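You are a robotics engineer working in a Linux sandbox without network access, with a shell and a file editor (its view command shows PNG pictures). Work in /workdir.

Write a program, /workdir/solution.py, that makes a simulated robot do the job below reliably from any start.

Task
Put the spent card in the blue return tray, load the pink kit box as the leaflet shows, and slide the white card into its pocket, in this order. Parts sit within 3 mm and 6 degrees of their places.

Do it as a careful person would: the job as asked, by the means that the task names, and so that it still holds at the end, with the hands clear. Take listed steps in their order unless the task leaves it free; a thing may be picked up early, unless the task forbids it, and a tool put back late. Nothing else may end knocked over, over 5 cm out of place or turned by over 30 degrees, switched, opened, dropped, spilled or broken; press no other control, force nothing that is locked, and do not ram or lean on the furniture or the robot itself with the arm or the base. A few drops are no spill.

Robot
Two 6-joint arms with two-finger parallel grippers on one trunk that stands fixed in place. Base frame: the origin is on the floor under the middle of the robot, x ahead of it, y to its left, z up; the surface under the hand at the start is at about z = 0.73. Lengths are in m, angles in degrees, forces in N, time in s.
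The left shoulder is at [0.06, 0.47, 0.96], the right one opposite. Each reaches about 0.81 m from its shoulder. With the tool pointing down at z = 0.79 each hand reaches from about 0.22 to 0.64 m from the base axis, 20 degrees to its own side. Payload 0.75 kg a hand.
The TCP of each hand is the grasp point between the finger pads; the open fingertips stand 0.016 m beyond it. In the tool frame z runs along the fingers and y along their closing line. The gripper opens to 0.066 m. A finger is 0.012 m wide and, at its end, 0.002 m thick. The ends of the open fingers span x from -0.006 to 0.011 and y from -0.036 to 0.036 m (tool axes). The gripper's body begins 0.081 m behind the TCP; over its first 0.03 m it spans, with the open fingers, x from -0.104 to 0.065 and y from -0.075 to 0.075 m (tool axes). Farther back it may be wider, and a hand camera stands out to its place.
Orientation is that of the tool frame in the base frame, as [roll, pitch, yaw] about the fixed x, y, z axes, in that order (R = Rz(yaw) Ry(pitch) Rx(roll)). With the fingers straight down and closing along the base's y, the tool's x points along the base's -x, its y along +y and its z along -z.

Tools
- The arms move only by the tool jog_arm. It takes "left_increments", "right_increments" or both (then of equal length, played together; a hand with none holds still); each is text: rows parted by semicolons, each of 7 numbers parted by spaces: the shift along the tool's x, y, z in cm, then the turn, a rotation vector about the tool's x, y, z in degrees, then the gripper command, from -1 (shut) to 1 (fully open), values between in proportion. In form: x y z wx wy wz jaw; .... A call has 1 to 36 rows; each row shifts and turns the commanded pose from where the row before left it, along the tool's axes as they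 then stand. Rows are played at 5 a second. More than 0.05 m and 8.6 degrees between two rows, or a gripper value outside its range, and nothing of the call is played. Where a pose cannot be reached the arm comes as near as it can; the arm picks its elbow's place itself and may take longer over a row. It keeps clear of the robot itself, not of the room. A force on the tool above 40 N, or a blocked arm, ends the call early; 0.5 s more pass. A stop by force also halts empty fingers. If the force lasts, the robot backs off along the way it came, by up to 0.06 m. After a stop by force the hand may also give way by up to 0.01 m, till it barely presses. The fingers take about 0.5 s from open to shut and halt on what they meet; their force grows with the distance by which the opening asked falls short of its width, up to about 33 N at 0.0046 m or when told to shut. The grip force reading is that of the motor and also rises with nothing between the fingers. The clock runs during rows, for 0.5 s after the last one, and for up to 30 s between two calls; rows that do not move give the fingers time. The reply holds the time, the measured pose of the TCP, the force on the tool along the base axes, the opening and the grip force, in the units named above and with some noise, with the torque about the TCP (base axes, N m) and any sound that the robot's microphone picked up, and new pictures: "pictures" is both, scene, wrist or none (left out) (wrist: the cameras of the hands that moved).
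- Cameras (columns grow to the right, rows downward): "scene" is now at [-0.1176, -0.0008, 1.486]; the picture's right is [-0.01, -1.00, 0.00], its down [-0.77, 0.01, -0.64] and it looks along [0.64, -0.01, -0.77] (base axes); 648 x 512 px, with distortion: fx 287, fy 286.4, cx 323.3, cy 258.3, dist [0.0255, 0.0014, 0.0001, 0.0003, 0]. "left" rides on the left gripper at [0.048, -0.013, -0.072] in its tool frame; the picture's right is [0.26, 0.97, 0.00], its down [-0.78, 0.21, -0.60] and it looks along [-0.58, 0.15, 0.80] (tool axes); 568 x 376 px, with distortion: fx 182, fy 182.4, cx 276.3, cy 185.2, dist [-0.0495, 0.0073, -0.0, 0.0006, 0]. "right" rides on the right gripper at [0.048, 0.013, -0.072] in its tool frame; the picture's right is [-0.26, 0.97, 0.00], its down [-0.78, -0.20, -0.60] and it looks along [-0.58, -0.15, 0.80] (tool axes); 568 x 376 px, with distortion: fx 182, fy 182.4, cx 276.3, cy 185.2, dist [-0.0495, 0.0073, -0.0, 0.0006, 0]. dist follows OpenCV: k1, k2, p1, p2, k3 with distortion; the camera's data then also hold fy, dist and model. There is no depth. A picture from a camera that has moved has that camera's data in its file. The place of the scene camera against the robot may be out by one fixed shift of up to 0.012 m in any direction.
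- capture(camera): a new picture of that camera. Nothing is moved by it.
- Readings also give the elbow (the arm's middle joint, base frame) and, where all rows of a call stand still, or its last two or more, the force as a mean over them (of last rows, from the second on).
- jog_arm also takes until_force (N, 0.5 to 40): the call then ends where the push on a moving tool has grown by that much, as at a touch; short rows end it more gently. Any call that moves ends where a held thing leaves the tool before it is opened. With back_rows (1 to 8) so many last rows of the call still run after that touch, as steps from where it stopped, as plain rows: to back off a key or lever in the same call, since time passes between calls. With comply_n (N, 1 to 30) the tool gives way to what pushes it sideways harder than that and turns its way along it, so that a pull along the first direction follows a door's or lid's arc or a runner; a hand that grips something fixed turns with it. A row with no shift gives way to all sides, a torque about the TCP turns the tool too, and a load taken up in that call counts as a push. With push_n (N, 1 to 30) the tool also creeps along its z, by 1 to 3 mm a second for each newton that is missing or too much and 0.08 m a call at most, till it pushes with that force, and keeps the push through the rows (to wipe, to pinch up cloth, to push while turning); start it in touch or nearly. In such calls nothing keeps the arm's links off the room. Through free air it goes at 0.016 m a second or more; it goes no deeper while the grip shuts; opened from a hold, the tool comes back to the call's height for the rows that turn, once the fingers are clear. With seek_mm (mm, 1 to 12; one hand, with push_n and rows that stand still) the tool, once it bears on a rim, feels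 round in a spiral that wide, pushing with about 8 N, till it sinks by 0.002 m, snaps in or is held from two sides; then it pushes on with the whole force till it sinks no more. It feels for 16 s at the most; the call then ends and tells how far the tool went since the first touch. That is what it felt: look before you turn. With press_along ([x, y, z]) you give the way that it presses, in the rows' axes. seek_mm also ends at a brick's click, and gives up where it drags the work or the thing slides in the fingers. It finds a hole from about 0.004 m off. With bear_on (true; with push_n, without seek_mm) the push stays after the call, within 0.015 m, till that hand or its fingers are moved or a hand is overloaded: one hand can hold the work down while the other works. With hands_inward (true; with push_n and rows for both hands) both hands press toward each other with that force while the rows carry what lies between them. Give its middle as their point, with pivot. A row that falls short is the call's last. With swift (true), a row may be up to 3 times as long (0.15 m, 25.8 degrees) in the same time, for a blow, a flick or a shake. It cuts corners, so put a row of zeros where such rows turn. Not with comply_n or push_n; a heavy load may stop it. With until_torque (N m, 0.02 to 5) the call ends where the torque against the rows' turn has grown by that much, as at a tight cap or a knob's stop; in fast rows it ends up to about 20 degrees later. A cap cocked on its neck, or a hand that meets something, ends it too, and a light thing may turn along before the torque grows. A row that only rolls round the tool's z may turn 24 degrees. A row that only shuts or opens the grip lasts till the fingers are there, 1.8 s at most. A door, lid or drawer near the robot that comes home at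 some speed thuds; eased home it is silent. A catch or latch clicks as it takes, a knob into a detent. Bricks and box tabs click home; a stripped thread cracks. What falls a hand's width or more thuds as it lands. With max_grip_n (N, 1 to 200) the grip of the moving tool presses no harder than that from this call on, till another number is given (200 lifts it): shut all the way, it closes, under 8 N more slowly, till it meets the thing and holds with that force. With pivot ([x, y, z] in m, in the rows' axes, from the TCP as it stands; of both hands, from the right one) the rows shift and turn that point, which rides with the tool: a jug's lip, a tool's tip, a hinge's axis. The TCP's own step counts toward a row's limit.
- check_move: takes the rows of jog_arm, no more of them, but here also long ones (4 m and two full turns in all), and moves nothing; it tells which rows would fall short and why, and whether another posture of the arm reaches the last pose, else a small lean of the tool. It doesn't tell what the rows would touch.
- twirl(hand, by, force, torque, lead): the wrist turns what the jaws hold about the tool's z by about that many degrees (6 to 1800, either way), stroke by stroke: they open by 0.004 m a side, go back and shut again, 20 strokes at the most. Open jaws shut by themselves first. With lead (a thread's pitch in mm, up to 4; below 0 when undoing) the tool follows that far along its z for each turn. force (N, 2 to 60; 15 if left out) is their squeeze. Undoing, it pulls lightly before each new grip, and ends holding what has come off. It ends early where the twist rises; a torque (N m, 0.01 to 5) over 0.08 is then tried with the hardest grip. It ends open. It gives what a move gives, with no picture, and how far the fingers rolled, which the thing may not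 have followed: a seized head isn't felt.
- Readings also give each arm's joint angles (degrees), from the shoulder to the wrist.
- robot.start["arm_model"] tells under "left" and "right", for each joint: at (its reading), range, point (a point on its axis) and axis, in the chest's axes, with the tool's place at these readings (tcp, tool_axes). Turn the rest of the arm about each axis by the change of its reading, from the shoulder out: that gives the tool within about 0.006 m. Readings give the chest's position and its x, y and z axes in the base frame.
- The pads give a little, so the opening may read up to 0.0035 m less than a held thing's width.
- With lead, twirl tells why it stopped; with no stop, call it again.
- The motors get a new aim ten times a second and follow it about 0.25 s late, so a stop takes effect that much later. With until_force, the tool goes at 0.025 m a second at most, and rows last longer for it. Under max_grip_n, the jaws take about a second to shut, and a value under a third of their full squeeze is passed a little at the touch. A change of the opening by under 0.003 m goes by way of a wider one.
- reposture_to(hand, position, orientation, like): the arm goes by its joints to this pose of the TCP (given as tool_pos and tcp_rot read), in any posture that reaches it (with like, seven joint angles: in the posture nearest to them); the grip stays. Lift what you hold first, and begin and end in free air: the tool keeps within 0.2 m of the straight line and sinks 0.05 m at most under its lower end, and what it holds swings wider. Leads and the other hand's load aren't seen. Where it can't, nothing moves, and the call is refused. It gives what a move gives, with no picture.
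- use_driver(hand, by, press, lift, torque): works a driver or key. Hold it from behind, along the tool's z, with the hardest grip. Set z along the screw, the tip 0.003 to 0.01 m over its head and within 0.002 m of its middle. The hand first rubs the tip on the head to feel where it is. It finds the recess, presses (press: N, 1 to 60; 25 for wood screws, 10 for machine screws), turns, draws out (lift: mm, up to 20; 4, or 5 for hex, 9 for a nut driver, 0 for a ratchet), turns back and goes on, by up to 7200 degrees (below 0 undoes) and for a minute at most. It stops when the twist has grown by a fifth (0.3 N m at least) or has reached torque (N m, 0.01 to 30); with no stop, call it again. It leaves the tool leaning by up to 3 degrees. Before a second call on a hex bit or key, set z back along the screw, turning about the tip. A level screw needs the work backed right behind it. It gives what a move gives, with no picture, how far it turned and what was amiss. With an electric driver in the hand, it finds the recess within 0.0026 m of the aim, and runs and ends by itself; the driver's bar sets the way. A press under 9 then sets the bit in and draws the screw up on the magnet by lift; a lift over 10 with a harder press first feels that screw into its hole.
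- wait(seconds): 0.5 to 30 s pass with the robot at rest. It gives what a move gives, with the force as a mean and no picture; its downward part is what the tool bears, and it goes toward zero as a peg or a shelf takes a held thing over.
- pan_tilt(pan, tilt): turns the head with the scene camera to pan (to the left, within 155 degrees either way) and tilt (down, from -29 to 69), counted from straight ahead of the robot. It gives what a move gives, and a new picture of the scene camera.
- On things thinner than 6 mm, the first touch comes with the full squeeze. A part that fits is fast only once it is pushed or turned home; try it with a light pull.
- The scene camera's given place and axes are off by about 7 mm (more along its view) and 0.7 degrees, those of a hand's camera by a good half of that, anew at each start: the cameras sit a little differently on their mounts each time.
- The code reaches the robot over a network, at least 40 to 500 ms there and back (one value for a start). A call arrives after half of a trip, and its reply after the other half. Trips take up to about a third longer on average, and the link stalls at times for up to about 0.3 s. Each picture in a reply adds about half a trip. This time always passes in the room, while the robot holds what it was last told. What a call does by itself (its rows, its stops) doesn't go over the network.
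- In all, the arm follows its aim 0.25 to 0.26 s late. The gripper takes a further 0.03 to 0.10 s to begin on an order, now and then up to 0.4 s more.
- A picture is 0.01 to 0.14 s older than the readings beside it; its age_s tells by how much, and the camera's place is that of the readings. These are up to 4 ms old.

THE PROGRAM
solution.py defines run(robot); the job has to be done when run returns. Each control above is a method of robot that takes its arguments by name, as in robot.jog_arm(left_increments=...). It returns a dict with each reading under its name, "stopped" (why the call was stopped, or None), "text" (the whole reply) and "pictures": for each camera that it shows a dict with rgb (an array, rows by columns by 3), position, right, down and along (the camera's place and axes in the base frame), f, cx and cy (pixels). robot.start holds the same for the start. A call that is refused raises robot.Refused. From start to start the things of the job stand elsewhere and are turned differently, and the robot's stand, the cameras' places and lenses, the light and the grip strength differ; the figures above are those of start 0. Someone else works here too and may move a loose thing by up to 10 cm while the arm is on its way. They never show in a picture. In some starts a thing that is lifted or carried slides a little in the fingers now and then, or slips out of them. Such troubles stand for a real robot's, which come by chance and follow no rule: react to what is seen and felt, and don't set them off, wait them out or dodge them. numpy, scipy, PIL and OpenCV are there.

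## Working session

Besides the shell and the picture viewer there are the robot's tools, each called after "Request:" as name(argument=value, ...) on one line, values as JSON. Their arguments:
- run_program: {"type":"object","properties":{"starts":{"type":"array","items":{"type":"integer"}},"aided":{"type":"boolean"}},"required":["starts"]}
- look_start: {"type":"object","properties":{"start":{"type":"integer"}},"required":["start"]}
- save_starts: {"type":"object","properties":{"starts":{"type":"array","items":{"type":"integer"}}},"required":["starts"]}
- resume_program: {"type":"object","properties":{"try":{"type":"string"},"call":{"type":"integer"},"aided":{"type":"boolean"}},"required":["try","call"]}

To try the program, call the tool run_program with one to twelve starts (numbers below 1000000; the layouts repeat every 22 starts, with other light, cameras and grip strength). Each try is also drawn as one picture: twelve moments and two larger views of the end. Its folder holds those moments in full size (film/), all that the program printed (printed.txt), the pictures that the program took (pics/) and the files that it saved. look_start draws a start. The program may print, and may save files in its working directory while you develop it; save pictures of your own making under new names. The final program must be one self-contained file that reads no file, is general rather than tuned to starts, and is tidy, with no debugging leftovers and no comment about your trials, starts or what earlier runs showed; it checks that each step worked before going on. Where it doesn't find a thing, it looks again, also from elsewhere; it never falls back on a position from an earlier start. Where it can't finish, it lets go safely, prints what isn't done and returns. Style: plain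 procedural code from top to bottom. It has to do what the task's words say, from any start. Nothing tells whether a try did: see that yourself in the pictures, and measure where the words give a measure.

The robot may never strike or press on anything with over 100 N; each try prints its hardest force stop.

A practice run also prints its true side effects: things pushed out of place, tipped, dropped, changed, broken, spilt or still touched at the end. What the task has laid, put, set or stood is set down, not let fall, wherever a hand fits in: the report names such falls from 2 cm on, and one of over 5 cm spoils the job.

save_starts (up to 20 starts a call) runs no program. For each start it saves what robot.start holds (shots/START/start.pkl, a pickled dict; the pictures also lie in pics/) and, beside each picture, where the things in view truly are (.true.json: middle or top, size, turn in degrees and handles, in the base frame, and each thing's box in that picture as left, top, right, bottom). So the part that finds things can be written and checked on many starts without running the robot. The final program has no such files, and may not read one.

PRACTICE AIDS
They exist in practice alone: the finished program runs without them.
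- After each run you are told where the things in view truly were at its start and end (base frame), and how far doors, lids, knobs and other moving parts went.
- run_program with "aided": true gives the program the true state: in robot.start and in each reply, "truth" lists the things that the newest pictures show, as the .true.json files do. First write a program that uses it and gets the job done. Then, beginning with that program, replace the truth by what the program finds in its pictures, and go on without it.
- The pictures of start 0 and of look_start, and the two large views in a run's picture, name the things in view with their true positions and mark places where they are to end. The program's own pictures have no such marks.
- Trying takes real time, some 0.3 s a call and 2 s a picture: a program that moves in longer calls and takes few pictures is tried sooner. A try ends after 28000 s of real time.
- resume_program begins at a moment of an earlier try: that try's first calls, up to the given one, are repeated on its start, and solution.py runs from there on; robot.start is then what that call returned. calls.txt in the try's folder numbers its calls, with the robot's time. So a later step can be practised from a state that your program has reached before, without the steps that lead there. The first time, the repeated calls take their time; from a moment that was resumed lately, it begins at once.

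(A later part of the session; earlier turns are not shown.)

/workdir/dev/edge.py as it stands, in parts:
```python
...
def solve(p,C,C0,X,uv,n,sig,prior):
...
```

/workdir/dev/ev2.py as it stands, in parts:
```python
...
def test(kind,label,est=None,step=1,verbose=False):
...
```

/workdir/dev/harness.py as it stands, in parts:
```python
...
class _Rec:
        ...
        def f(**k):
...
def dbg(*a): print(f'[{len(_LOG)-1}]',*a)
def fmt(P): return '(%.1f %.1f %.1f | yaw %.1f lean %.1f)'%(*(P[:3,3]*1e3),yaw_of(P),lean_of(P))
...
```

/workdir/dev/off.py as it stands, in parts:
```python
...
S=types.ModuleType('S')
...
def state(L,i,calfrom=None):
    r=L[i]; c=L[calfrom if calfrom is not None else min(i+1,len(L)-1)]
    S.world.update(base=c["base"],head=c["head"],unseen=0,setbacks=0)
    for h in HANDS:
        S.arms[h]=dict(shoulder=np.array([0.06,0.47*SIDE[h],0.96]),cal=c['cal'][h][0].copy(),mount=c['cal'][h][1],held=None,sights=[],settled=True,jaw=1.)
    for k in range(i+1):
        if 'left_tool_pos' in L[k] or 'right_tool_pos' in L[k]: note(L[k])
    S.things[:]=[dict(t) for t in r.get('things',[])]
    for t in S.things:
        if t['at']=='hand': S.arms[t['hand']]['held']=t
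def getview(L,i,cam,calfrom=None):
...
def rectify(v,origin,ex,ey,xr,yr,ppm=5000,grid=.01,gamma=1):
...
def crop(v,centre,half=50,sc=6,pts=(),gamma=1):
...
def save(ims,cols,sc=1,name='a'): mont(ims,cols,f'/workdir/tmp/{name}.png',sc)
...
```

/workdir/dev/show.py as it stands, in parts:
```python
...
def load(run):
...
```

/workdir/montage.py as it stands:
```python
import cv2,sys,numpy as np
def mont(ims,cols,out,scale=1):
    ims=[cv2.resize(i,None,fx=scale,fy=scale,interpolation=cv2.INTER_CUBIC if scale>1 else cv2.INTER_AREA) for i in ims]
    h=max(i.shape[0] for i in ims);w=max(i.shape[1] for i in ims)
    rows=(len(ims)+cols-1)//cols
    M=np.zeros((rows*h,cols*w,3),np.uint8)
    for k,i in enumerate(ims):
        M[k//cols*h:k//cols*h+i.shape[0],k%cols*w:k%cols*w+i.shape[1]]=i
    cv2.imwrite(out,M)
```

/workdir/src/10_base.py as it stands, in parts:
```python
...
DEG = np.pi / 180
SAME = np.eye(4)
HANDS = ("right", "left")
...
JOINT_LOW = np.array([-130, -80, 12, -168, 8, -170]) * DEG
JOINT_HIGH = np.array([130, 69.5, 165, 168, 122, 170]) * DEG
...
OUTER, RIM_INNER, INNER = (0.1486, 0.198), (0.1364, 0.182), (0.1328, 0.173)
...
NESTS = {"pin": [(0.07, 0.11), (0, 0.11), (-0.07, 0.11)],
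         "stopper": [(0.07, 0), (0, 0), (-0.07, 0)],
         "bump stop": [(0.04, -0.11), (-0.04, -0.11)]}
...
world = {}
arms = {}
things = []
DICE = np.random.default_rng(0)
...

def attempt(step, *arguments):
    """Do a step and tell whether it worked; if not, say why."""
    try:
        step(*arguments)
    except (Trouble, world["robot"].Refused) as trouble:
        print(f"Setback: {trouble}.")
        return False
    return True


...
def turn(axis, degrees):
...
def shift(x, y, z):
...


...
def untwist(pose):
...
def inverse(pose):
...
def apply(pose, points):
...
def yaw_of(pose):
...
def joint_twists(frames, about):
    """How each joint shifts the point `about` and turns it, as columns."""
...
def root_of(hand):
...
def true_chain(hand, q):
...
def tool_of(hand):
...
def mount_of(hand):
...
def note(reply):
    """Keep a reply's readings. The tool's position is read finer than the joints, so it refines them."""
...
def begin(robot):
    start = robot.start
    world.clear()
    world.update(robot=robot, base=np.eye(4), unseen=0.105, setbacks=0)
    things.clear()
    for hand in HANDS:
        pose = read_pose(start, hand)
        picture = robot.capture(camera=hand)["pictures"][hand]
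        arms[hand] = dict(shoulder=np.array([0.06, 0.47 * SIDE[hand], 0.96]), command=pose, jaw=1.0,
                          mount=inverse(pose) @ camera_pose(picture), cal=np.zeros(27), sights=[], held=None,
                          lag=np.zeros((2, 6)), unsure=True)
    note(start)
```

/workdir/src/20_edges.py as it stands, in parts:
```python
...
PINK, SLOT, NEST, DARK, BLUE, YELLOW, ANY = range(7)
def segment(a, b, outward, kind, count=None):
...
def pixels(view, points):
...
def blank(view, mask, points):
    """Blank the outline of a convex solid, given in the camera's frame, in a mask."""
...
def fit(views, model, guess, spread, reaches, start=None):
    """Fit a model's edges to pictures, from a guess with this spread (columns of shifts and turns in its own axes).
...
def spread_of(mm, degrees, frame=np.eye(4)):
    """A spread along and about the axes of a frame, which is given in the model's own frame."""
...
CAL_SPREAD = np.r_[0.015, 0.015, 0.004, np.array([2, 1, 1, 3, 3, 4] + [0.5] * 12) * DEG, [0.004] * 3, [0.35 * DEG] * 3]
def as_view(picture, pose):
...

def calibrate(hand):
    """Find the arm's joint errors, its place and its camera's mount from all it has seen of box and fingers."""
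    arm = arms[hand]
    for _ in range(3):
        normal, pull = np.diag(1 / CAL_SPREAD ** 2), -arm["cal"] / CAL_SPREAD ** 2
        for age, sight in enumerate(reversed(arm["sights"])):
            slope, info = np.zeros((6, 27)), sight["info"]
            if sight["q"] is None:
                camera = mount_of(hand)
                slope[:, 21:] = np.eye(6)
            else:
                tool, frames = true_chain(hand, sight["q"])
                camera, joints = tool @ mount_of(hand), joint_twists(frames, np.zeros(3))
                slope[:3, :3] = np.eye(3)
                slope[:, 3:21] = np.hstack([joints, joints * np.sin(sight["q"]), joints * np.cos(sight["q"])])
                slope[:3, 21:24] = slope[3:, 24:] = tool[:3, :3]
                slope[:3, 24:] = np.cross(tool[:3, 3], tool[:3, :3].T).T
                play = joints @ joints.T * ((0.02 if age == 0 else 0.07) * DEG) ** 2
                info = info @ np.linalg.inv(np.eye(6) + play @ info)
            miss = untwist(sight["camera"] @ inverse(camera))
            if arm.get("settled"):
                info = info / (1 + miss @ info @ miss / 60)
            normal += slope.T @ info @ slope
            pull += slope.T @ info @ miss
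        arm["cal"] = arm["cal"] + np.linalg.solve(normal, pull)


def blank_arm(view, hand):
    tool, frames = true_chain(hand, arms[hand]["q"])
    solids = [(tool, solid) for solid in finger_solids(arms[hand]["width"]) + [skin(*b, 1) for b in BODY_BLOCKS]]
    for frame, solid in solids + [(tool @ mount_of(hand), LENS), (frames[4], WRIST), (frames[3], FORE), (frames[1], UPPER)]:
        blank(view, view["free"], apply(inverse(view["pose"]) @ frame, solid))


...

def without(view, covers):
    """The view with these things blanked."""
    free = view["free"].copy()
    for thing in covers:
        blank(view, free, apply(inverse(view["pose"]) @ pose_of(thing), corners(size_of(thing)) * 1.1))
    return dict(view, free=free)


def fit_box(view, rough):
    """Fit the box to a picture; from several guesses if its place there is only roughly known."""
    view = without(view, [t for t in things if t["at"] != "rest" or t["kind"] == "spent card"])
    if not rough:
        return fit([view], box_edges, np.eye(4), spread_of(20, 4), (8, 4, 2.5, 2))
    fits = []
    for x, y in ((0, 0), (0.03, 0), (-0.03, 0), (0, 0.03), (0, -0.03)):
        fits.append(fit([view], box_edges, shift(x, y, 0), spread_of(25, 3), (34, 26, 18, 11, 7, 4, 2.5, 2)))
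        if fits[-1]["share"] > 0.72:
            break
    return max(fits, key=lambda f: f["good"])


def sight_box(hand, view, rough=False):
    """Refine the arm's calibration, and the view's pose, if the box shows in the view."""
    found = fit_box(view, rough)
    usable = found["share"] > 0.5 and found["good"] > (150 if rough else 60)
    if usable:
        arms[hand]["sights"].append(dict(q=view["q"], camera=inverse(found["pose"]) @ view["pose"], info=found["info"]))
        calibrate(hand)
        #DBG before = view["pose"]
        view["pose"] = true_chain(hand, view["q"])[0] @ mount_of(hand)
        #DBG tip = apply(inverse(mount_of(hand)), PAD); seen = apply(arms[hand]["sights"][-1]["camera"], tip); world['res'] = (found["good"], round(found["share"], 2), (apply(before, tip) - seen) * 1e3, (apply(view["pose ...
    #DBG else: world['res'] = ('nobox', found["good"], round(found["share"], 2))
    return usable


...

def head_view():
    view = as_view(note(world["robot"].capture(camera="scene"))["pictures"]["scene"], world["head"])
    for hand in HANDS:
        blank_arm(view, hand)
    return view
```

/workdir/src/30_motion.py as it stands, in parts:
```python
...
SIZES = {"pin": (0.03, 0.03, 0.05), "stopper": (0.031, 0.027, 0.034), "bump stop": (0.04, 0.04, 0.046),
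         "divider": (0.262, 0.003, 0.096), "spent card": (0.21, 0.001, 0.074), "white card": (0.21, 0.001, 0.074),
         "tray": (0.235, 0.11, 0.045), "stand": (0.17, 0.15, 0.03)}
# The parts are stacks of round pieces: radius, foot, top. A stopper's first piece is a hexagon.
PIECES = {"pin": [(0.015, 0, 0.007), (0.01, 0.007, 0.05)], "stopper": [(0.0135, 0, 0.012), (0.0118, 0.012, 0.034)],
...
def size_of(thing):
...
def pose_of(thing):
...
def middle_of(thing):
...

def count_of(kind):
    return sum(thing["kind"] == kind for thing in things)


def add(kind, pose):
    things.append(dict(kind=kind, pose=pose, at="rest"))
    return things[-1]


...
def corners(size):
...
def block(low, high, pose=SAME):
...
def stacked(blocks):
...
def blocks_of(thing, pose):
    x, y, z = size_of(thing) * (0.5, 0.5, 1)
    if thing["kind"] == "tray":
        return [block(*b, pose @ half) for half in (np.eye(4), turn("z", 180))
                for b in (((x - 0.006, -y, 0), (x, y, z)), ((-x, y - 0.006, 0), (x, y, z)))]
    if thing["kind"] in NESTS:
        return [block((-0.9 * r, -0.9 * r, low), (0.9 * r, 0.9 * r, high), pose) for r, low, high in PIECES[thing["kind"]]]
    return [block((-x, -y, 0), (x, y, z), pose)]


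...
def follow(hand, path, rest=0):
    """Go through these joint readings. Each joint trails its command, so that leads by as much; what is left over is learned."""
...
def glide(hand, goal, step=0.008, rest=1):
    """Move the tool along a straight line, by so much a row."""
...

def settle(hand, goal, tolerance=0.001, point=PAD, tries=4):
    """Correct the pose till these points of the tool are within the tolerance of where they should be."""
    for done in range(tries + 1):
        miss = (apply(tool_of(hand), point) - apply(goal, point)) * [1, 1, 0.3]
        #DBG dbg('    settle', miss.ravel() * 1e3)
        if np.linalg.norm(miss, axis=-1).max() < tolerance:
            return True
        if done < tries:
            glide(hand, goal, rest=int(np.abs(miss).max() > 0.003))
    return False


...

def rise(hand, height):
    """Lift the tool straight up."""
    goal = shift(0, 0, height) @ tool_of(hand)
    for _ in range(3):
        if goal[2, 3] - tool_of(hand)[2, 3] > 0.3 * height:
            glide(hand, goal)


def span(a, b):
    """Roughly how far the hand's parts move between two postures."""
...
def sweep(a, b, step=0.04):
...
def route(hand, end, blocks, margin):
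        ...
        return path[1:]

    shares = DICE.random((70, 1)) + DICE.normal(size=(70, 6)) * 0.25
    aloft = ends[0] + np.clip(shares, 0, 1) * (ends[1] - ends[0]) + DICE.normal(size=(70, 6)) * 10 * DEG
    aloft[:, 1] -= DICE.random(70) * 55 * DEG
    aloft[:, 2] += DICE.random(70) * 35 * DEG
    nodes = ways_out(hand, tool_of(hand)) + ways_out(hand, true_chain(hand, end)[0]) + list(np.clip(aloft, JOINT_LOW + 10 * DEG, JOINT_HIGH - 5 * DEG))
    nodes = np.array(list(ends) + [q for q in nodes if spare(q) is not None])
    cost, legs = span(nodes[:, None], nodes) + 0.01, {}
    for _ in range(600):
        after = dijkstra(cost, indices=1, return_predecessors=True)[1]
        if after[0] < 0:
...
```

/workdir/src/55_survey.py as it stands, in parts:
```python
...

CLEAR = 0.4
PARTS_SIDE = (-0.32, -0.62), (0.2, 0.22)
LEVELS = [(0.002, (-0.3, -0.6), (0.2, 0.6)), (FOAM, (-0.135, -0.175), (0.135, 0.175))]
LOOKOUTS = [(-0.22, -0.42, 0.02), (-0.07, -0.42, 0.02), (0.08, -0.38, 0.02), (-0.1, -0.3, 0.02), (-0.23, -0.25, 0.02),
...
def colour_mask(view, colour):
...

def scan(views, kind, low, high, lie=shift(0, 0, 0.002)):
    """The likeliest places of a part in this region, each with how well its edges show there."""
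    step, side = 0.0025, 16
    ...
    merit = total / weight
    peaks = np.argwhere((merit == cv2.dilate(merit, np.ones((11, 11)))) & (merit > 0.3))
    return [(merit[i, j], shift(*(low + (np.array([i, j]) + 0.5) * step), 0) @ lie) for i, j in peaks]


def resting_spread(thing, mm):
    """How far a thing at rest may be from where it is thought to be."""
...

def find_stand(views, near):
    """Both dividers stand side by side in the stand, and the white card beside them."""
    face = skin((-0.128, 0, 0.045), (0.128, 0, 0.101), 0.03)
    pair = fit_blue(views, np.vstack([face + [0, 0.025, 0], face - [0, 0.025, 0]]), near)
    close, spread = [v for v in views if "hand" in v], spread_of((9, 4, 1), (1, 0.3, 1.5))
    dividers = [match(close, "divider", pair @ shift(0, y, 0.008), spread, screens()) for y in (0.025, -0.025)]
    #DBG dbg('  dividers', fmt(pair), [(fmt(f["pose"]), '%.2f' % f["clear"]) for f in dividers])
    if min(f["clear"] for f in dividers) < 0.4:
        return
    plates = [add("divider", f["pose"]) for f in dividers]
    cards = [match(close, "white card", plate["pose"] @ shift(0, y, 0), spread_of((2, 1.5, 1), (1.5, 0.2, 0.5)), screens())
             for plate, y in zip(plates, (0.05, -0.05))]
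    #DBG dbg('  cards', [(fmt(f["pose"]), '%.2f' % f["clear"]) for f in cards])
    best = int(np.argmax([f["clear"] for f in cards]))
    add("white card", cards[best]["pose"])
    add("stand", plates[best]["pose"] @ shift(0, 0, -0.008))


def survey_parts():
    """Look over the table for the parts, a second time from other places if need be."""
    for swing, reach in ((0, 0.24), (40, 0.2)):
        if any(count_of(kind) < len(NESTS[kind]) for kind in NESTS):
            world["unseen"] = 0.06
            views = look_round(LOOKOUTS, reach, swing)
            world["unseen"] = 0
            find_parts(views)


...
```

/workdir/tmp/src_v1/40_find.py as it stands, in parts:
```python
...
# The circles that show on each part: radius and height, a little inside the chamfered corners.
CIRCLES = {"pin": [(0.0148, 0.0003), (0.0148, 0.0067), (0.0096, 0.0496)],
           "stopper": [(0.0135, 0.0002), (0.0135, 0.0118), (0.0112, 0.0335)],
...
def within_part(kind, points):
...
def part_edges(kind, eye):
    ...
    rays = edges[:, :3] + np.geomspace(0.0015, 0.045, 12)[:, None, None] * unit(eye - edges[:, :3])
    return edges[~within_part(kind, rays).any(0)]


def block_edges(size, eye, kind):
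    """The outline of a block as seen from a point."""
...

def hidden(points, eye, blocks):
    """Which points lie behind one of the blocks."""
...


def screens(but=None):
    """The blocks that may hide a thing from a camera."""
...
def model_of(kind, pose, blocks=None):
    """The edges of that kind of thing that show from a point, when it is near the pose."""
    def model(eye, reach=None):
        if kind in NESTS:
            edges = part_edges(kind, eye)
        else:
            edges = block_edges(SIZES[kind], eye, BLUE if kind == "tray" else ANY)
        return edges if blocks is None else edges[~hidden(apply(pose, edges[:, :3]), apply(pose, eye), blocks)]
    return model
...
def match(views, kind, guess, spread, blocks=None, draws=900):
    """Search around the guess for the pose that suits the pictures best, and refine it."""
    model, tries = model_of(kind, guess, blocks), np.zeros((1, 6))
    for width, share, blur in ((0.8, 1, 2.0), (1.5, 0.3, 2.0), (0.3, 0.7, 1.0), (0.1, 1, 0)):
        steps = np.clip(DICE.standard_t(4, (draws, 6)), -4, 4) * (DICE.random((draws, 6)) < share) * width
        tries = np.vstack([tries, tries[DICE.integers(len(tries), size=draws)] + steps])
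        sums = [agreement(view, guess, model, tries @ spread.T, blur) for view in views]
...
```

View /workdir/tmp/a.png

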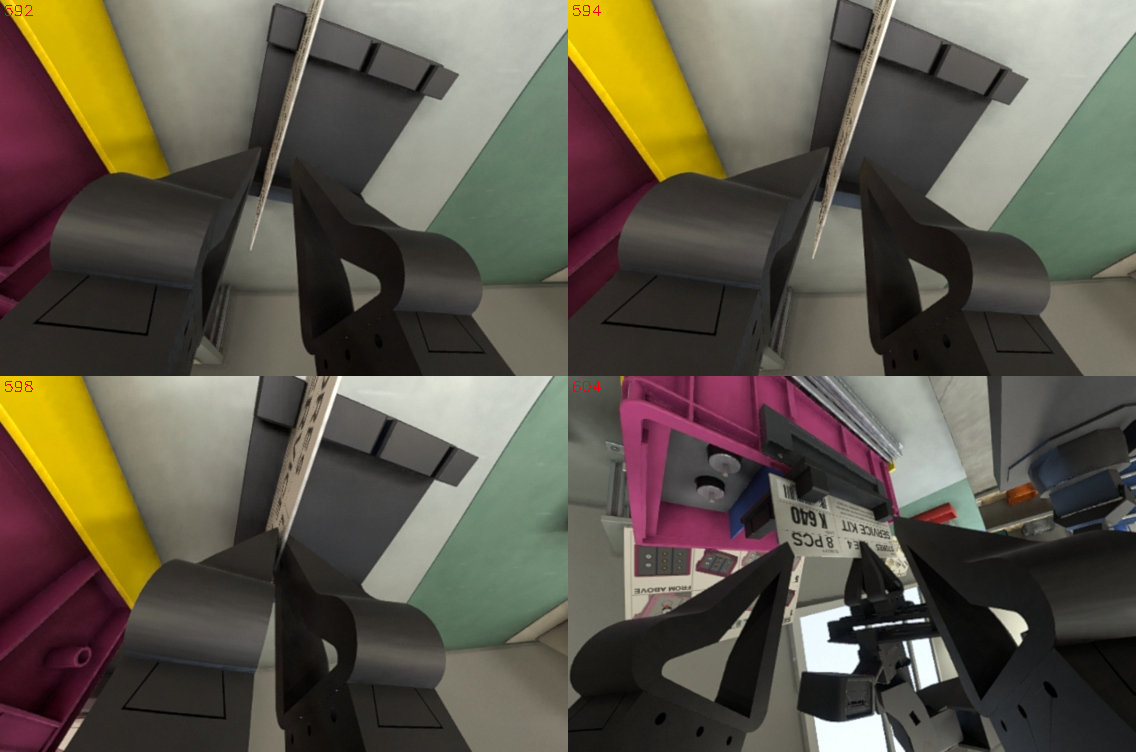

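```bash
cd /workdir; mkdir -p tmp/src_018 && cp src/*.py tmp/src_018/; export OPENBLAS_NUM_THREADS=1; python3 - <<'E'
import re
def sub(f,a,b,n=1):
    s=open(f).read(); assert s.count(a)>=1,(f,a); assert n!=1 or s.count(a)==1,(f,a,s.count(a)); open(f,'w').write(s.replace(a,b))
B='src/10_base.py'
sub(B,'''def attempt(step, *arguments):''','''class DeadEnd(Exception):
    """The job cannot be finished."""


def attempt(step, *arguments):''')
sub(B,'''cal=np.zeros(27), sights=[], held=None,
                          lag=np.zeros((2, 6)), unsure=True)''','''cal=np.zeros(27), prior=np.zeros(27),
                          doubt=np.diag(CAL_SPREAD ** 2), sights=[], settled=False, held=None, lag=np.zeros((2, 6)),
                          unsure=True)''')
F='src/20_edges.py'
s=open(F).read()
a=s.index('def calibrate(hand):'); b=s.index('def blank_arm(')
s=s[:a]+'''def calibrate(hand, play=0.07):
    """Find the arm's joint errors, its place and its camera's mount from its sights of box and fingers.

    play is how many degrees a joint may be off in any one sight. Gives the covariance of the result.
    """
    arm = arms[hand]
    for _ in range(4):
        normal = np.linalg.inv(arm["doubt"])
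        pull = normal @ (arm["prior"] - arm["cal"])
        for sight in arm["sights"]:
            slope, info = np.zeros((6, 27)), sight["info"]
            if sight["q"] is None:
                camera = mount_of(hand)
                slope[:, 21:] = np.eye(6)
            else:
                tool, frames = true_chain(hand, sight["q"])
                camera, joints = tool @ mount_of(hand), joint_twists(frames, np.zeros(3))
                slope[:3, :3] = np.eye(3)
                slope[:, 3:21] = np.hstack([joints, joints * np.sin(sight["q"]), joints * np.cos(sight["q"])])
                slope[:3, 21:24] = slope[3:, 24:] = tool[:3, :3]
                slope[:3, 24:] = np.cross(tool[:3, 3], tool[:3, :3].T).T
                info = info @ np.linalg.inv(np.eye(6) + joints @ joints.T * (play * DEG) ** 2 @ info)
            miss = untwist(sight["camera"] @ inverse(camera))
            if arm["settled"]:
                info = info / (1 + miss @ info @ miss / 60)
            normal += slope.T @ info @ slope
            pull += slope.T @ info @ miss
        arm["cal"] = arm["cal"] + np.linalg.solve(normal, pull)
    return np.linalg.inv(normal)


def carry_over(hand):
    """Sum up the sights so far. The box stands loose, so it may be nudged before the next one."""
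    arm, nudge = arms[hand], np.zeros((27, 3))
    x, y, _ = apply(root_of(hand), arm["shoulder"])
    nudge[:4] = np.array([[1, 0, -y], [0, 1, x], [0, 0, 0], [0, 0, 1]]) * (0.001, 0.001, 0.15 * DEG)
    doubt = calibrate(hand) + nudge @ nudge.T
    arm.update(prior=arm["cal"], doubt=doubt, sights=[])


'''+s[b:]
open(F,'w').write(s)
sub(F,'''        arms[hand]["sights"].append(dict(q=view["q"], camera=inverse(found["pose"]) @ view["pose"], info=found["info"]))
        calibrate(hand)
''','''        if arms[hand]["settled"]:
            carry_over(hand)
        arms[hand]["sights"].append(dict(q=view["q"], camera=inverse(found["pose"]) @ view["pose"], info=found["info"]))
        calibrate(hand, 0.02 if arms[hand]["settled"] else 0.07)
''')
sub(F,'''def fit_box(view, rough):
    """Fit the box to a picture; from several guesses if its place there is only roughly known."""
    view = without(view, [t for t in things if t["at"] != "rest" or t["kind"] == "spent card"])
    if not rough:
        return fit([view], box_edges, np.eye(4), spread_of(20, 4), (8, 4, 2.5, 2))
''','''def fit_box(view, rough):
    """Fit the box to a hand's picture; from several guesses if its place there is only roughly known."""
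    view = uncovered(view)
    if not rough:
        return fit([view], box_edges, SAME, spread_of(20, 4), (8, 4, 2.5, 2))
''')
sub(F,'''def without(view, covers):
    """The view with these things blanked."""
    free = view["free"].copy()
    for thing in covers:
        blank(view, free, apply(inverse(view["pose"]) @ pose_of(thing), corners(size_of(thing)) * 1.1))
    return dict(view, free=free)
''','''def uncovered(view):
    """The view with the things blanked that may cover a part of the box."""
    free = view["free"].copy()
    for thing in things:
        if thing["at"] == "hand" or at_box(thing):
            blank(view, free, apply(inverse(view["pose"]) @ pose_of(thing), corners(size_of(thing)) * 1.1))
    return dict(view, free=free)
''')
sub(F,'''def head_view():
    view = as_view(note(world["robot"].capture(camera="scene"))["pictures"]["scene"], world["head"])
    for hand in HANDS:
        blank_arm(view, hand)
    return view
''','''def head_view():
    """A picture from the head with the arms blanked. It shows if the box has been nudged."""
    view = as_view(note(world["robot"].capture(camera="scene"))["pictures"]["scene"], world["head"])
    for hand in HANDS:
        blank_arm(view, hand)
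    found = fit([uncovered(view)], box_edges, SAME, spread_of((1, 1, 0.01), (0.01, 0.01, 0.15)), (3, 2))
    if found["share"] > 0.5:
        world["head"] = view["pose"] = inverse(found["pose"]) @ view["pose"]
    return view
''')
M='src/30_motion.py'
sub(M,'''def count_of(kind):''','''def at_box(thing):
    return (np.abs(middle_of(thing)[:2]) < np.array(OUTER) + 0.01).all()


def count_of(kind):''')
s=open(M).read()
a=s.index('def settle('); b=s.index('def rise(')
s=s[:a]+'''def steer(hand, goal, points):
    """Take these points of the tool a short way to where the goal has them.

    Waist and elbow move in jerks, so they keep still and the wrist makes up for them, if that tilts the tool but little.
    """
    start, free = arms[hand]["q"], [1, 3, 4, 5]
    q, weights = start.copy(), np.r_[np.tile([1, 1, 0.4], len(points)), [0.01] * 3]
    for _ in range(3):
        tool, frames = true_chain(hand, q)
        now = apply(tool, points)
        slope = np.vstack([joint_twists(frames, point)[:3] for point in now] + [joint_twists(frames, now[0])[3:]])
        miss = np.r_[(apply(goal, points) - now).ravel(), untwist(goal @ inverse(tool))[3:]]
        q[free] += np.linalg.lstsq(slope[:, free] * weights[:, None], miss * weights, rcond=None)[0]
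    far = np.linalg.norm(apply(goal, points) - apply(tool_of(hand), points), axis=1).max() > 0.03
    tilted = np.linalg.norm(miss[-3:]) > (3.5 if len(points) == 1 else 1.5) * DEG
    #DBG dbg('    steer', 'far' * int(far), 'tilt %.1f' % (np.linalg.norm(miss[-3:]) / DEG), 'el %.0f' % (q[2] / DEG))
    if far or tilted or np.abs(miss[:-3]).max() > 0.002 or (q < JOINT_LOW).any() or (q > JOINT_HIGH).any():
        glide(hand, goal, 0.005)
    else:
        follow(hand, sweep(start, q, 0.005), rest=1)


def miss_of(hand, goal, points):
    return apply(tool_of(hand), points) - apply(goal, points)


def settle(hand, goal, tolerance, points):
    """Correct the pose till these points of the tool are within the tolerance of where they should be; height matters less.

    Gives how far off they are left. Being held up by something is not learned as friction.
    """
    lag = arms[hand]["lag"]
    for tries in range(4):
        #DBG dbg('    settle', miss_of(hand, goal, points).ravel() * 1e3)
        miss = np.linalg.norm(miss_of(hand, goal, points) * [1, 1, 0.3], axis=1).max()
        if miss < tolerance * (1 + 0.25 * tries) or tries == 3:
            break
        steer(hand, goal, points)
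    miss = np.abs(miss_of(hand, goal, points)).max()
    if miss > 0.003:
        arms[hand]["lag"] = lag
    return miss


def descend(hand, goal, points):
    """Lower the tool slowly toward a pose where it may meet something."""
    lag = arms[hand]["lag"]
    for _ in range(2):
        steer(hand, goal, points)
        if miss_of(hand, goal, points)[:, 2].max() < 0.002:
            return
    arms[hand]["lag"] = lag


'''+s[b:]
open(M,'w').write(s)
sub(M,'''    cost, legs = span(nodes[:, None], nodes) + 0.01, {}
''','''    # A load is best carried low and over the table.
    x, _, z = np.array([true_chain(hand, q)[0][:3, 3] for q in nodes]).T
    risk = (load is not None) * (np.clip((-0.19 - x) / 0.04, 0, 2) + 5 * np.maximum(z - 0.25, 0))
    cost, legs = span(nodes[:, None], nodes) * (1 + risk + risk[:, None]) + 0.01, {}
''')
G='src/40_find.py'
sub(G,'''CIRCLES = {"pin": [(0.0148, 0.0003), (0.0148, 0.0067), (0.0096, 0.0496)],''','''CIRCLES = {"pin": [(0.0148, 0.0003), (0.015, 0.0063), (0.0144, 0.007), (0.01, 0.0488), (0.009, 0.05)],''')
sub(G,'''    return edges[~within_part(kind, rays).any(0)]
''','''    edges = edges[~within_part(kind, rays).any(0)]
    # Rounded corners make a part look a little smaller than it is.
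    edges[:, :3] += 0.015 * ((0, 0, SIZES[kind][2] / 2) - edges[:, :3])
    return edges
''')
sub(G,'''    model, tries = model_of(kind, guess, blocks), np.zeros((1, 6))
    for width, share, blur in ((0.8, 1, 2.0), (1.5, 0.3, 2.0), (0.3, 0.7, 1.0), (0.1, 1, 0)):
        steps = np.clip(DICE.standard_t(4, (draws, 6)), -4, 4) * (DICE.random((draws, 6)) < share) * width
''','''    model, tries, shape = model_of(kind, guess, blocks), np.zeros((1, spread.shape[1])), (draws, spread.shape[1])
    for width, share, blur in ((0.8, 1, 2.0), (1.5, 0.3, 2.0), (0.3, 0.7, 1.0), (0.1, 1, 0)):
        steps = np.clip(DICE.standard_t(4, shape), -4, 4) * (DICE.random(shape) < share) * width
''')
s=open(G).read().rstrip('\n')+'''


def match_any_spin(views, kind, guess, spread, blocks=None, draws=900):
    """The same for a thing that may have spun about its axis, which shows on a stopper alone."""
    if kind != "stopper":
        return match(views, kind, guess, spread, blocks, draws)
    fits = []
    for spin in (0, 20, -20):
        turned = np.kron(np.eye(2), turn("z", -spin)[:3, :3]) @ spread
        found = match(views, kind, guess @ turn("z", spin), np.column_stack([turned, np.eye(6)[5] * 6 * DEG]), blocks, draws)
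        fits.append((found["clear"] + 0.03 * (spin == 0), found))
    return max(fits, key=lambda f: f[0])[1]


'''
open(G,'w').write(s)
E
sed -i 's/settled=True,jaw=1\./settled=True,jaw=1.,prior=c["cal"][h][0].copy(),doubt=np.diag((CAL_SPREAD*.1)**2),lag=np.zeros((2,6))/' dev/off.py
cat > /tmp/x.py <<'E'
import sys; sys.path.insert(0,'/workdir/dev')
from ev2 import *
for k in NESTS: test(k,k,lambda v,k,P,pads:match_any_spin([v],k,P,spread_of((3.5,.7,3.5),(1,3,1.5),pads),screens()))
test('stopper','spun',lambda v,k,P,pads:(lambda a:match_any_spin([v],k,P@turn('z',a),spread_of((3.5,.7,3.5),(1,3,1.5),turn('z',-a)@pads),screens()))(DICE.uniform(-30,30)))
E
time python3 /tmp/x.py
```

```text
pin 102 ray mean -0.15 sd 1.47 p90 2.62 max 6.2 lat 1.45 lean -0.18 1.46 clear 0.67 min 0.51 
stopper 106 ray mean -0.66 sd 1.67 p90 3.01 max 7.3 lat 1.48 lean -0.97 3.74 clear 0.74 min 0.40 spin 1.1
bump stop 32 ray mean 0.27 sd 0.99 p90 1.70 max 2.2 lat 1.09 lean -0.25 1.29 clear 0.77 min 0.58 
spun 106 ray mean -0.51 sd 2.05 p90 3.34 max 8.9 lat 1.47 lean -0.85 3.11 clear 0.74 min 0.46 spin 2.7
real	1m0.687s
user	0m57.290s
sys	0m2.823s
```

```bash
cd /workdir; export OPENBLAS_NUM_THREADS=1; cat > /tmp/x.py <<'E'
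import sys; sys.path.insert(0,'/workdir/dev')
from off import *
L=load('18.45'); ims=[]
print([t for r in L[:60] for t in r.get('truth',[]) if t['name']=='slotted stand'][:1])
for i in (36,38,592):
    v=getview(L,i,'left'); st=[t for t in L[592]['things'] if t['kind']=='stand'][0]['pose']
    st=match([v],'stand',st,spread_of((4,4,1),(.2,.2,2)))['pose'] if 0 else st
    P=[pixels(v,apply(st@shift(x,0,z),block_edges(s,apply(inverse(st@shift(x,0,z)),v['pose'][:3,3]),ANY)[:,:3])) for x,z,s in ((0,0,(.17,.15,.008)),(.075,.008,(.02,.15,.022)),(-.075,.008,(.02,.15,.022)))]
    ims.append(crop(v,pixels(v,st[:3,3]+[0,0,.02]),110,2.5 if 0 else 3,P,.7))
save(ims,3,.8)
E
python3 /tmp/x.py
```

```text
[{'name': 'slotted stand', 'centre': [0.575, 0.44, 0.745], 'size': [0.15, 0.17, 0.03], 'yaw': -105.0, 'tilt': 0, 'foot_top_z': [0.73, 0.76]}]
```

View /workdir/tmp/a.png

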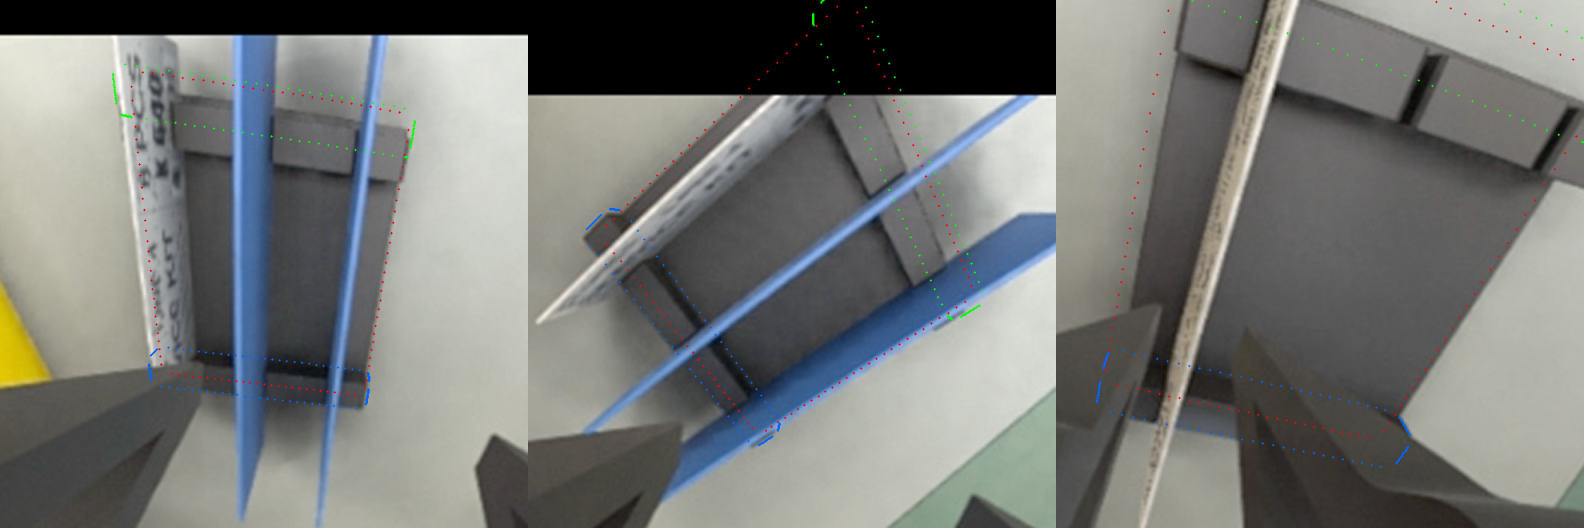

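```bash
cd /workdir; export OPENBLAS_NUM_THREADS=1; cat > /tmp/x.py <<'E'
import sys; sys.path.insert(0,'/workdir/dev')
from off import *
ims=[]
for run in ('18.45','18.60'):
  L=load(run)
  t=[t for r in L[:60] for t in r.get('truth',[]) if t['name']=='slotted stand'][0]
  B=np.array([t for t in L[0]['truth'] if t['name']=='kit box'][0]['centre'])*[1,1,0]+[.0055,0,.73]
  st=shift(*(np.r_[t['centre'][:2],.73]-B))@turn('z',t['yaw']+90)
  I=[i for i,r in enumerate(L) if r['call']=='capture' and 'left' in r['pictures'] and (('look_at' in r['tag'] and 30<i<40) or ('close_in' in r['tag'] and i>440))]
  for i in I[:2]+I[-1:]:
    v=getview(L,i,'left')
    ims.append(rectify(v,st[:3,3]+[0,0,.03],st[:3,0],st[:3,1],(-.1,.1),(-.09,.09),2500,.02,.7))
save(ims,3,1)
E
python3 /tmp/x.py
```

```text
(no output)
```

View /workdir/tmp/a.png

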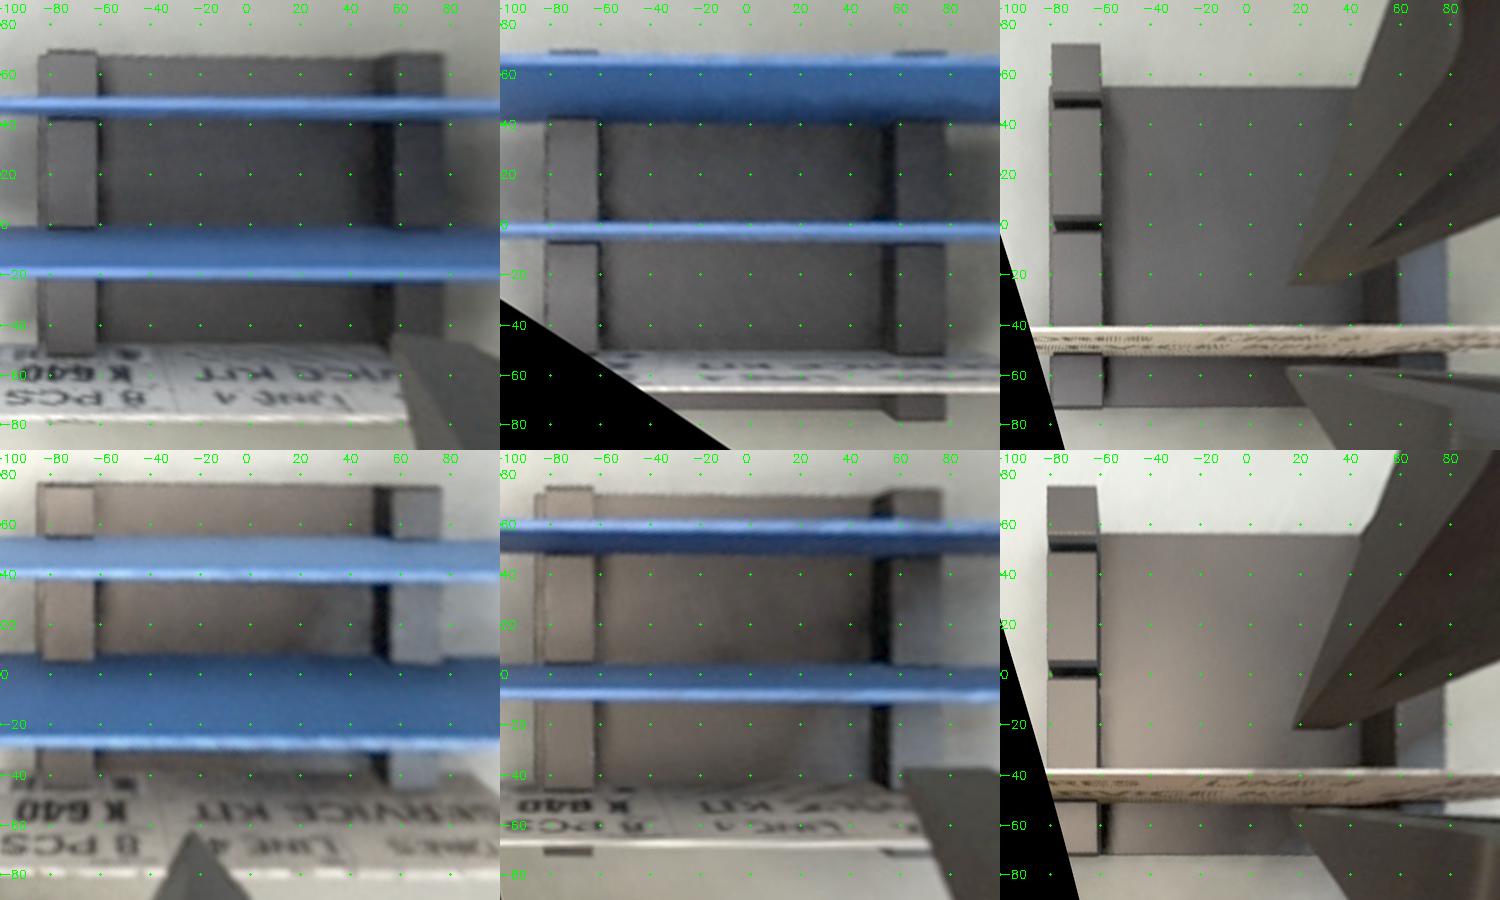

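```bash
cd /workdir; export OPENBLAS_NUM_THREADS=1; python3 - <<'E'
def sub(f,a,b,n=1):
    s=open(f).read(); assert s.count(a)==1,(f,a,s.count(a)); open(f,'w').write(s.replace(a,b))
G='src/40_find.py'
sub(G,'''def hidden(points, eye, blocks):''','''def stand_edges(eye):
    """The outline of the stand's base and of the tops of its two slotted bars."""
    edges, bars = [block_edges((0.17, 0.15, 0.008), eye, ANY)], (0.07, -0.07)
    for x, s in itertools.product(bars, (1, -1)):
        edges += [segment((x + s * 0.01, -0.072, 0.03), (x + s * 0.01, 0.072, 0.03), (s, 0, 1), ANY, 24),
                  segment((x - 0.009, s * 0.0745, 0.03), (x + 0.009, s * 0.0745, 0.03), (0, s, 1), ANY, 6)]
    edges = np.vstack(edges)
    return edges[~hidden(edges[:, :3], eye, stacked([block((x - 0.009, -0.073, 0), (x + 0.009, 0.073, 0.029)) for x in bars]))]


def hidden(points, eye, blocks):''')
sub(G,'''            edges = part_edges(kind, eye)
        else:''','''            edges = part_edges(kind, eye)
        elif kind == "stand":
            edges = stand_edges(eye)
        else:''')
V='src/55_survey.py'
s=open(V).read()
a=s.index('def find_stand('); b=s.index('def survey_parts(')
s=s[:a]+'''def find_stand(views, near):
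    """Find the stand by its edges, and then the plates in its slots."""
    close = [view for view in views if "hand" in view]
    sightings = [s for yaw in range(-90, 90, 4) for s in scan(close, "stand", near[:2] - 0.1, near[:2] + 0.1, turn("z", yaw), 0.15)]
    fits = [match(close, "stand", pose, resting_spread(dict(kind="stand"), 4), screens())
            for _, pose in sorted(sightings, key=lambda s: -s[0])[:8]]
    best = max(fits, key=lambda f: f["clear"], default=dict(clear=0))
    #DBG dbg('  stand', [(fmt(f["pose"]), '%.2f' % f["clear"]) for f in sorted(fits, key=lambda f: -f["clear"])[:8:3]])
    if best["clear"] > 0.25:
        add("stand", best["pose"])
        find_plates(close)


def find_plates(views):
    """Add the plates that stand in the stand and are not yet known."""
    slots = [the("stand")["pose"] @ shift(0, y, 0.008) for y in (0.05, 0, -0.05)]
    for kind in ("divider", "divider", "white card"):
        free = [slot for slot in slots if all(np.linalg.norm(t["pose"][:3, 3] - slot[:3, 3]) > 0.02 for t in things if t["kind"] != "stand")]
        if count_of(kind) < COUNTS[kind] and free:
            best = max((match(views, kind, slot, IN_SLOT, screens()) for slot in free), key=lambda f: f["clear"])
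            #DBG dbg('  plate', kind, fmt(best["pose"]), '%.2f' % best["clear"], best["seen"])
            if best["clear"] > CLEAR:
                add(kind, best["pose"])


'''+s[b:]
open(V,'w').write(s)
sub(V,'''def scan(views, kind, low, high, lie=shift(0, 0, 0.002)):
    """The likeliest places of a part''','''def scan(views, kind, low, high, lie=shift(0, 0, 0.002), least=0.3):
    """The likeliest places of a thing''')
sub(V,'(merit > 0.3))','(merit > least))')
sub(V,'''    if thing["kind"] == "tray":
        return''','''    if thing["kind"] in ("tray", "stand"):
        return''')
sub(V,'''CLEAR = 0.4
''','''CLEAR = 0.4
IN_SLOT = spread_of((2, 0.7, 0.7), (2, 0.1, 0.2))
''')
M='src/30_motion.py'
sub(M,'''def add(kind, pose):''','''def the(kind):
    return next(thing for thing in things if thing["kind"] == kind)


def add(kind, pose):''')
sub(M,'''# The parts are stacks''','''COUNTS = {"pin": 3, "stopper": 3, "bump stop": 2, "divider": 2, "spent card": 1, "white card": 1}
# The parts are stacks''')
E
cat > dev/t9.py <<'E'
import sys,os,time; sys.path.insert(0,'/workdir/dev')
from off import *
for d in sorted(glob.glob('/workdir/runs/01[258]*')):
  run=os.path.basename(d)[:3]+'.'+d.split('start')[1]
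  if not os.path.exists(d+'/log.pkl'): continue
  L=load(run)
  t=[t for r in L[:60] for t in r.get('truth',[]) if t['name']=='slotted stand'][0]
  B=np.array([t for t in L[0]['truth'] if t['name']=='kit box'][0]['centre'])*[1,1,0]+[.0055,0,.73]
  st=shift(*(np.r_[t['centre'][:2],.73]-B))@turn('z',t['yaw']+90)
  I=[i for i,r in enumerate(L[:60]) if r['call']=='capture' and 'left' in r['pictures'] and 'look_at' in r['tag']][:2]
  if len(I)<2: continue
  views=[getview(L,i,'left') for i in I]; S.things[:]=[]; t0=time.time(); out=[]
  S.dbg=lambda *a:out.append(' '.join(str(x) for x in a))
  S.find_stand(views,st[:3,3]+[.03,-.03,0])
  import re
  print(run,'%.0fs'%(time.time()-t0),re.findall(r"'(0\.\d\d)'",out[0]),[o.split(')')[1] for o in out[1:]],[(t['kind'][0],(apply(inverse(st),t['pose'][:3,3])*1e3).round(0).astype(int).tolist()) for t in S.things],'%.1f'%((yaw_of(inverse(st)@S.things[0]['pose'])+90)%180-90) if S.things else '',flush=True)
E
timeout 560 python3 dev/t9.py
```

```text
012.1 11s ['0.52', '0.48', '0.42'] [' -0.08 123', ' -0.08 123', ' 0.01 119'] [('s', [-12, -11, 0])] 89.9
012.16 11s ['0.43', '0.39', '0.38'] [' 0.01 155', ' 0.01 155', ' 0.00 154'] [('s', [-15, -8, -7])] 88.2
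012.18 11s ['0.48', '0.41', '0.39'] [' -0.06 128', ' -0.06 128', ' 0.02 121'] [('s', [13, -8, -1])] -89.3
012.19 11s ['0.46', '0.42', '0.39'] [' -0.14 110', ' -0.14 110', ' -0.01 104'] [('s', [-10, -11, -2])] 89.5
012.5 12s ['0.45', '0.37', '0.30'] [' -0.06 167', ' -0.06 167', ' -0.02 150'] [('s', [-13, -9, -6])] 89.8
012.9 12s ['0.43', '0.41', '0.40'] [' -0.09 151', ' -0.10 151', ' -0.04 127'] [('s', [-11, -9, -4])] -89.8
015.28 11s ['0.50', '0.45', '0.39'] [' -0.07 114', ' -0.07 114', ' -0.04 120'] [('s', [-14, -12, 1])] 89.5
015.38 12s ['0.44', '0.39', '0.39'] [' -0.02 144', ' -0.02 144', ' -0.02 143'] [('s', [-14, -8, -6])] 90.0
015.40 13s ['0.50', '0.36', '0.34'] [' -0.05 157', ' -0.05 157', ' 0.01 139'] [('s', [-14, -10, -6])] -89.6
015.41 12s ['0.47', '0.40', '0.36'] [' -0.11 107', ' -0.11 107', ' -0.04 108'] [('s', [-10, -10, -3])] -89.9
018.44 12s ['0.44', '0.41', '0.36'] [' 0.03 135', ' 0.03 136', ' 0.03 124'] [('s', [-12, -12, -5])] 89.1
018.45 12s ['0.51', '0.50', '0.40'] [' -0.05 132', ' -0.05 132', ' -0.02 119'] [('s', [-11, -15, -1])] -89.9
018.47 12s ['0.48', '0.43', '0.41'] [' 0.44 90', ' 0.38 88', ' -0.11 72'] [('s', [13, -86, 0]), ('d', [62, -83, 8])] -89.8
018.49 12s ['0.46', '0.39', '0.30'] [' -0.07 162', ' -0.07 162', ' 0.01 142'] [('s', [-14, -7, -7])] 89.8
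018.50 12s ['0.52', '0.48', '0.44'] [' 0.00 137', ' 0.01 137', ' -0.09 121'] [('s', [12, -11, 0])] 89.3
018.53 12s ['0.43', '0.38', '0.33'] [' -0.09 166', ' -0.09 166', ' -0.03 147'] [('s', [-13, -9, -3])] 89.7
018.57 12s ['0.49', '0.46', '0.39'] [' -0.08 137', ' -0.08 137', ' -0.06 114'] [('s', [11, -11, -3])] 88.7
018.60 12s ['0.41', '0.37', '0.33'] [' -0.00 171', ' -0.00 171', ' -0.02 151'] [('s', [-13, -8, -5])] 89.9
018.62 12s ['0.46', '0.39', '0.37'] [' -0.05 133', ' -0.05 133', ' 0.02 121'] [('s', [-14, -8, -7])] -89.5
018.63 11s ['0.45', '0.42', '0.39'] [' 0.15 89', ' 0.15 89', ' -0.20 74'] [('s', [-10, -86, -4])] 89.7
```

```bash
cd /workdir; export OPENBLAS_NUM_THREADS=1; python3 - <<'E'
def sub(f,a,b,n=1):
    s=open(f).read(); assert s.count(a)==1,(f,a,s.count(a)); open(f,'w').write(s.replace(a,b))
V='src/55_survey.py'
sub(V,'''    sightings = [s for yaw in range(-90, 90, 4) for s in scan(close, "stand", near[:2] - 0.1, near[:2] + 0.1, turn("z", yaw), 0.15)]
    fits = [match(close, "stand",''','''    bare = [dict(view, free=view["free"] * (1 - cv2.dilate(colour_mask(view, "blue").astype(np.float32), np.ones((5, 5))))) for view in close]
    sightings = [s for yaw in range(-90, 90, 4) for s in scan(bare, "stand", near[:2] - 0.1, near[:2] + 0.1, turn("z", yaw), 0.15)]
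    fits = [match(bare, "stand",''')
E
timeout 560 python3 dev/t9.py
```

```text
012.1 10s ['0.69', '0.68', '0.45'] [' 0.95 101', ' 0.94 149', ' 0.74 90'] [('s', [-2, -2, -1]), ('d', [-3, -2, 8]), ('d', [-1, 49, 7]), ('w', [-5, -52, 7])] 0.5
012.16 10s ['0.67', '0.50', '0.44'] [' 0.96 148', ' 0.96 122', ' 0.81 99'] [('s', [-3, 0, 0]), ('d', [-2, -1, 8]), ('d', [-2, 49, 8]), ('w', [-3, -51, 7])] -0.4
012.18 10s ['0.69', '0.61', '0.51'] [' 0.95 148', ' 0.94 119', ' 0.83 122'] [('s', [-2, -1, -1]), ('d', [-1, -2, 8]), ('d', [-1, 49, 8]), ('w', [-1, -52, 7])] -0.0
012.19 8s ['0.63', '0.62', '0.41'] [' 0.91 135', ' 0.89 149', ' 0.64 83'] [('s', [0, -2, 0]), ('d', [-1, 48, 8]), ('d', [-1, -3, 8]), ('w', [-2, -52, 8])] 0.4
012.5 9s ['0.71', '0.53', '0.50'] [' 0.96 150', ' 0.95 130', ' 0.83 127'] [('s', [-2, -1, 0]), ('d', [-1, -1, 9]), ('d', [0, 49, 9]), ('w', [-2, -51, 8])] -0.4
012.9 10s ['0.68', '0.50', '0.38'] [' 0.95 151', ' 0.95 132', ' 0.90 142'] [('s', [-1, 0, 1]), ('d', [1, -1, 9]), ('d', [1, 50, 10]), ('w', [0, -51, 9])] -0.1
015.28 10s ['0.67', '0.53', '0.45'] [' 0.94 124', ' 0.91 98', ' 0.85 113'] [('s', [-3, -2, -1]), ('d', [0, 49, 7]), ('d', [-4, -2, 7]), ('w', [-3, -52, 7])] -0.6
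015.38 10s ['0.66', '0.52', '0.44'] [' 0.95 144', ' 0.94 121', ' 0.69 90'] [('s', [-3, 0, -1]), ('d', [-2, 0, 7]), ('d', [-4, 50, 8]), ('w', [-3, -50, 7])] -0.4
015.40 10s ['0.69', '0.56', '0.47'] [' 0.95 131', ' 0.95 151', ' 0.70 144'] [('s', [-3, -2, 0]), ('d', [-2, 48, 9]), ('d', [-3, -3, 9]), ('w', [-3, -53, 8])] 0.1
015.41 9s ['0.68', '0.67', '0.46'] [' 0.93 128', ' 0.93 146', ' 0.70 84'] [('s', [-1, 0, 1]), ('d', [-2, 50, 8]), ('d', [-1, -1, 8]), ('w', [-1, -51, 10])] -0.2
018.44 10s ['0.66', '0.47', '0.43'] [' 0.95 109', ' 0.92 151', ' 0.70 92'] [('s', [-1, -1, 1]), ('d', [0, -2, 10]), ('d', [0, 49, 9]), ('w', [-1, -52, 9])] -0.3
018.45 11s ['0.57', '0.53', '0.46'] [' -0.04 136', ' -0.05 136', ' 0.00 119'] [('s', [13, -14, 1])] 90.0
018.47 10s ['0.67', '0.42', '0.39'] [' 0.95 86', ' 0.93 149', ' 0.84 116'] [('s', [-2, -3, -1]), ('d', [-4, -3, 8]), ('d', [-2, 48, 8]), ('w', [-2, -53, 7])] -0.0
018.49 11s ['0.69', '0.68', '0.44'] [' 0.96 147', ' 0.95 111', ' 0.74 115'] [('s', [-3, 1, 0]), ('d', [-3, 0, 8]), ('d', [-2, 50, 8]), ('w', [-4, -50, 8])] -0.2
018.50 9s ['0.64', '0.51', '0.45'] [' 0.93 117', ' 0.90 97', ' 0.85 86'] [('s', [-3, 0, -1]), ('d', [1, 50, 7]), ('d', [-3, 0, 8]), ('w', [-2, -51, 7])] -0.6
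018.53 10s ['0.68', '0.68', '0.40'] [' 0.94 150', ' 0.93 132', ' 0.87 115'] [('s', [-3, -1, 1]), ('d', [-2, -1, 9]), ('d', [-1, 49, 9]), ('w', [-3, -51, 8])] -0.4
018.57 10s ['0.68', '0.50', '0.42'] [' 0.93 138', ' 0.92 116', ' 0.94 65'] [('s', [-2, -1, -2]), ('d', [-2, -1, 6]), ('d', [0, 50, 6]), ('w', [-6, -51, 6])] -0.5
018.60 10s ['0.68', '0.47', '0.44'] [' 0.95 149', ' 0.94 150', ' 0.82 99'] [('s', [-3, 1, -2]), ('d', [-3, 1, 7]), ('d', [-2, 51, 7]), ('w', [-3, -49, 6])] -0.3
018.62 10s ['0.67', '0.51', '0.48'] [' 0.95 149', ' 0.92 118', ' 0.82 133'] [('s', [-3, 0, -1]), ('d', [-2, 0, 7]), ('d', [-2, 50, 8]), ('w', [-3, -51, 7])] 0.4
018.63 9s ['0.66', '0.65', '0.41'] [' 0.91 146', ' 0.90 128', ' 0.67 81'] [('s', [-1, -1, 1]), ('d', [-1, -2, 8]), ('d', [-5, 50, 10]), ('w', [-2, -51, 8])] 0.2
```

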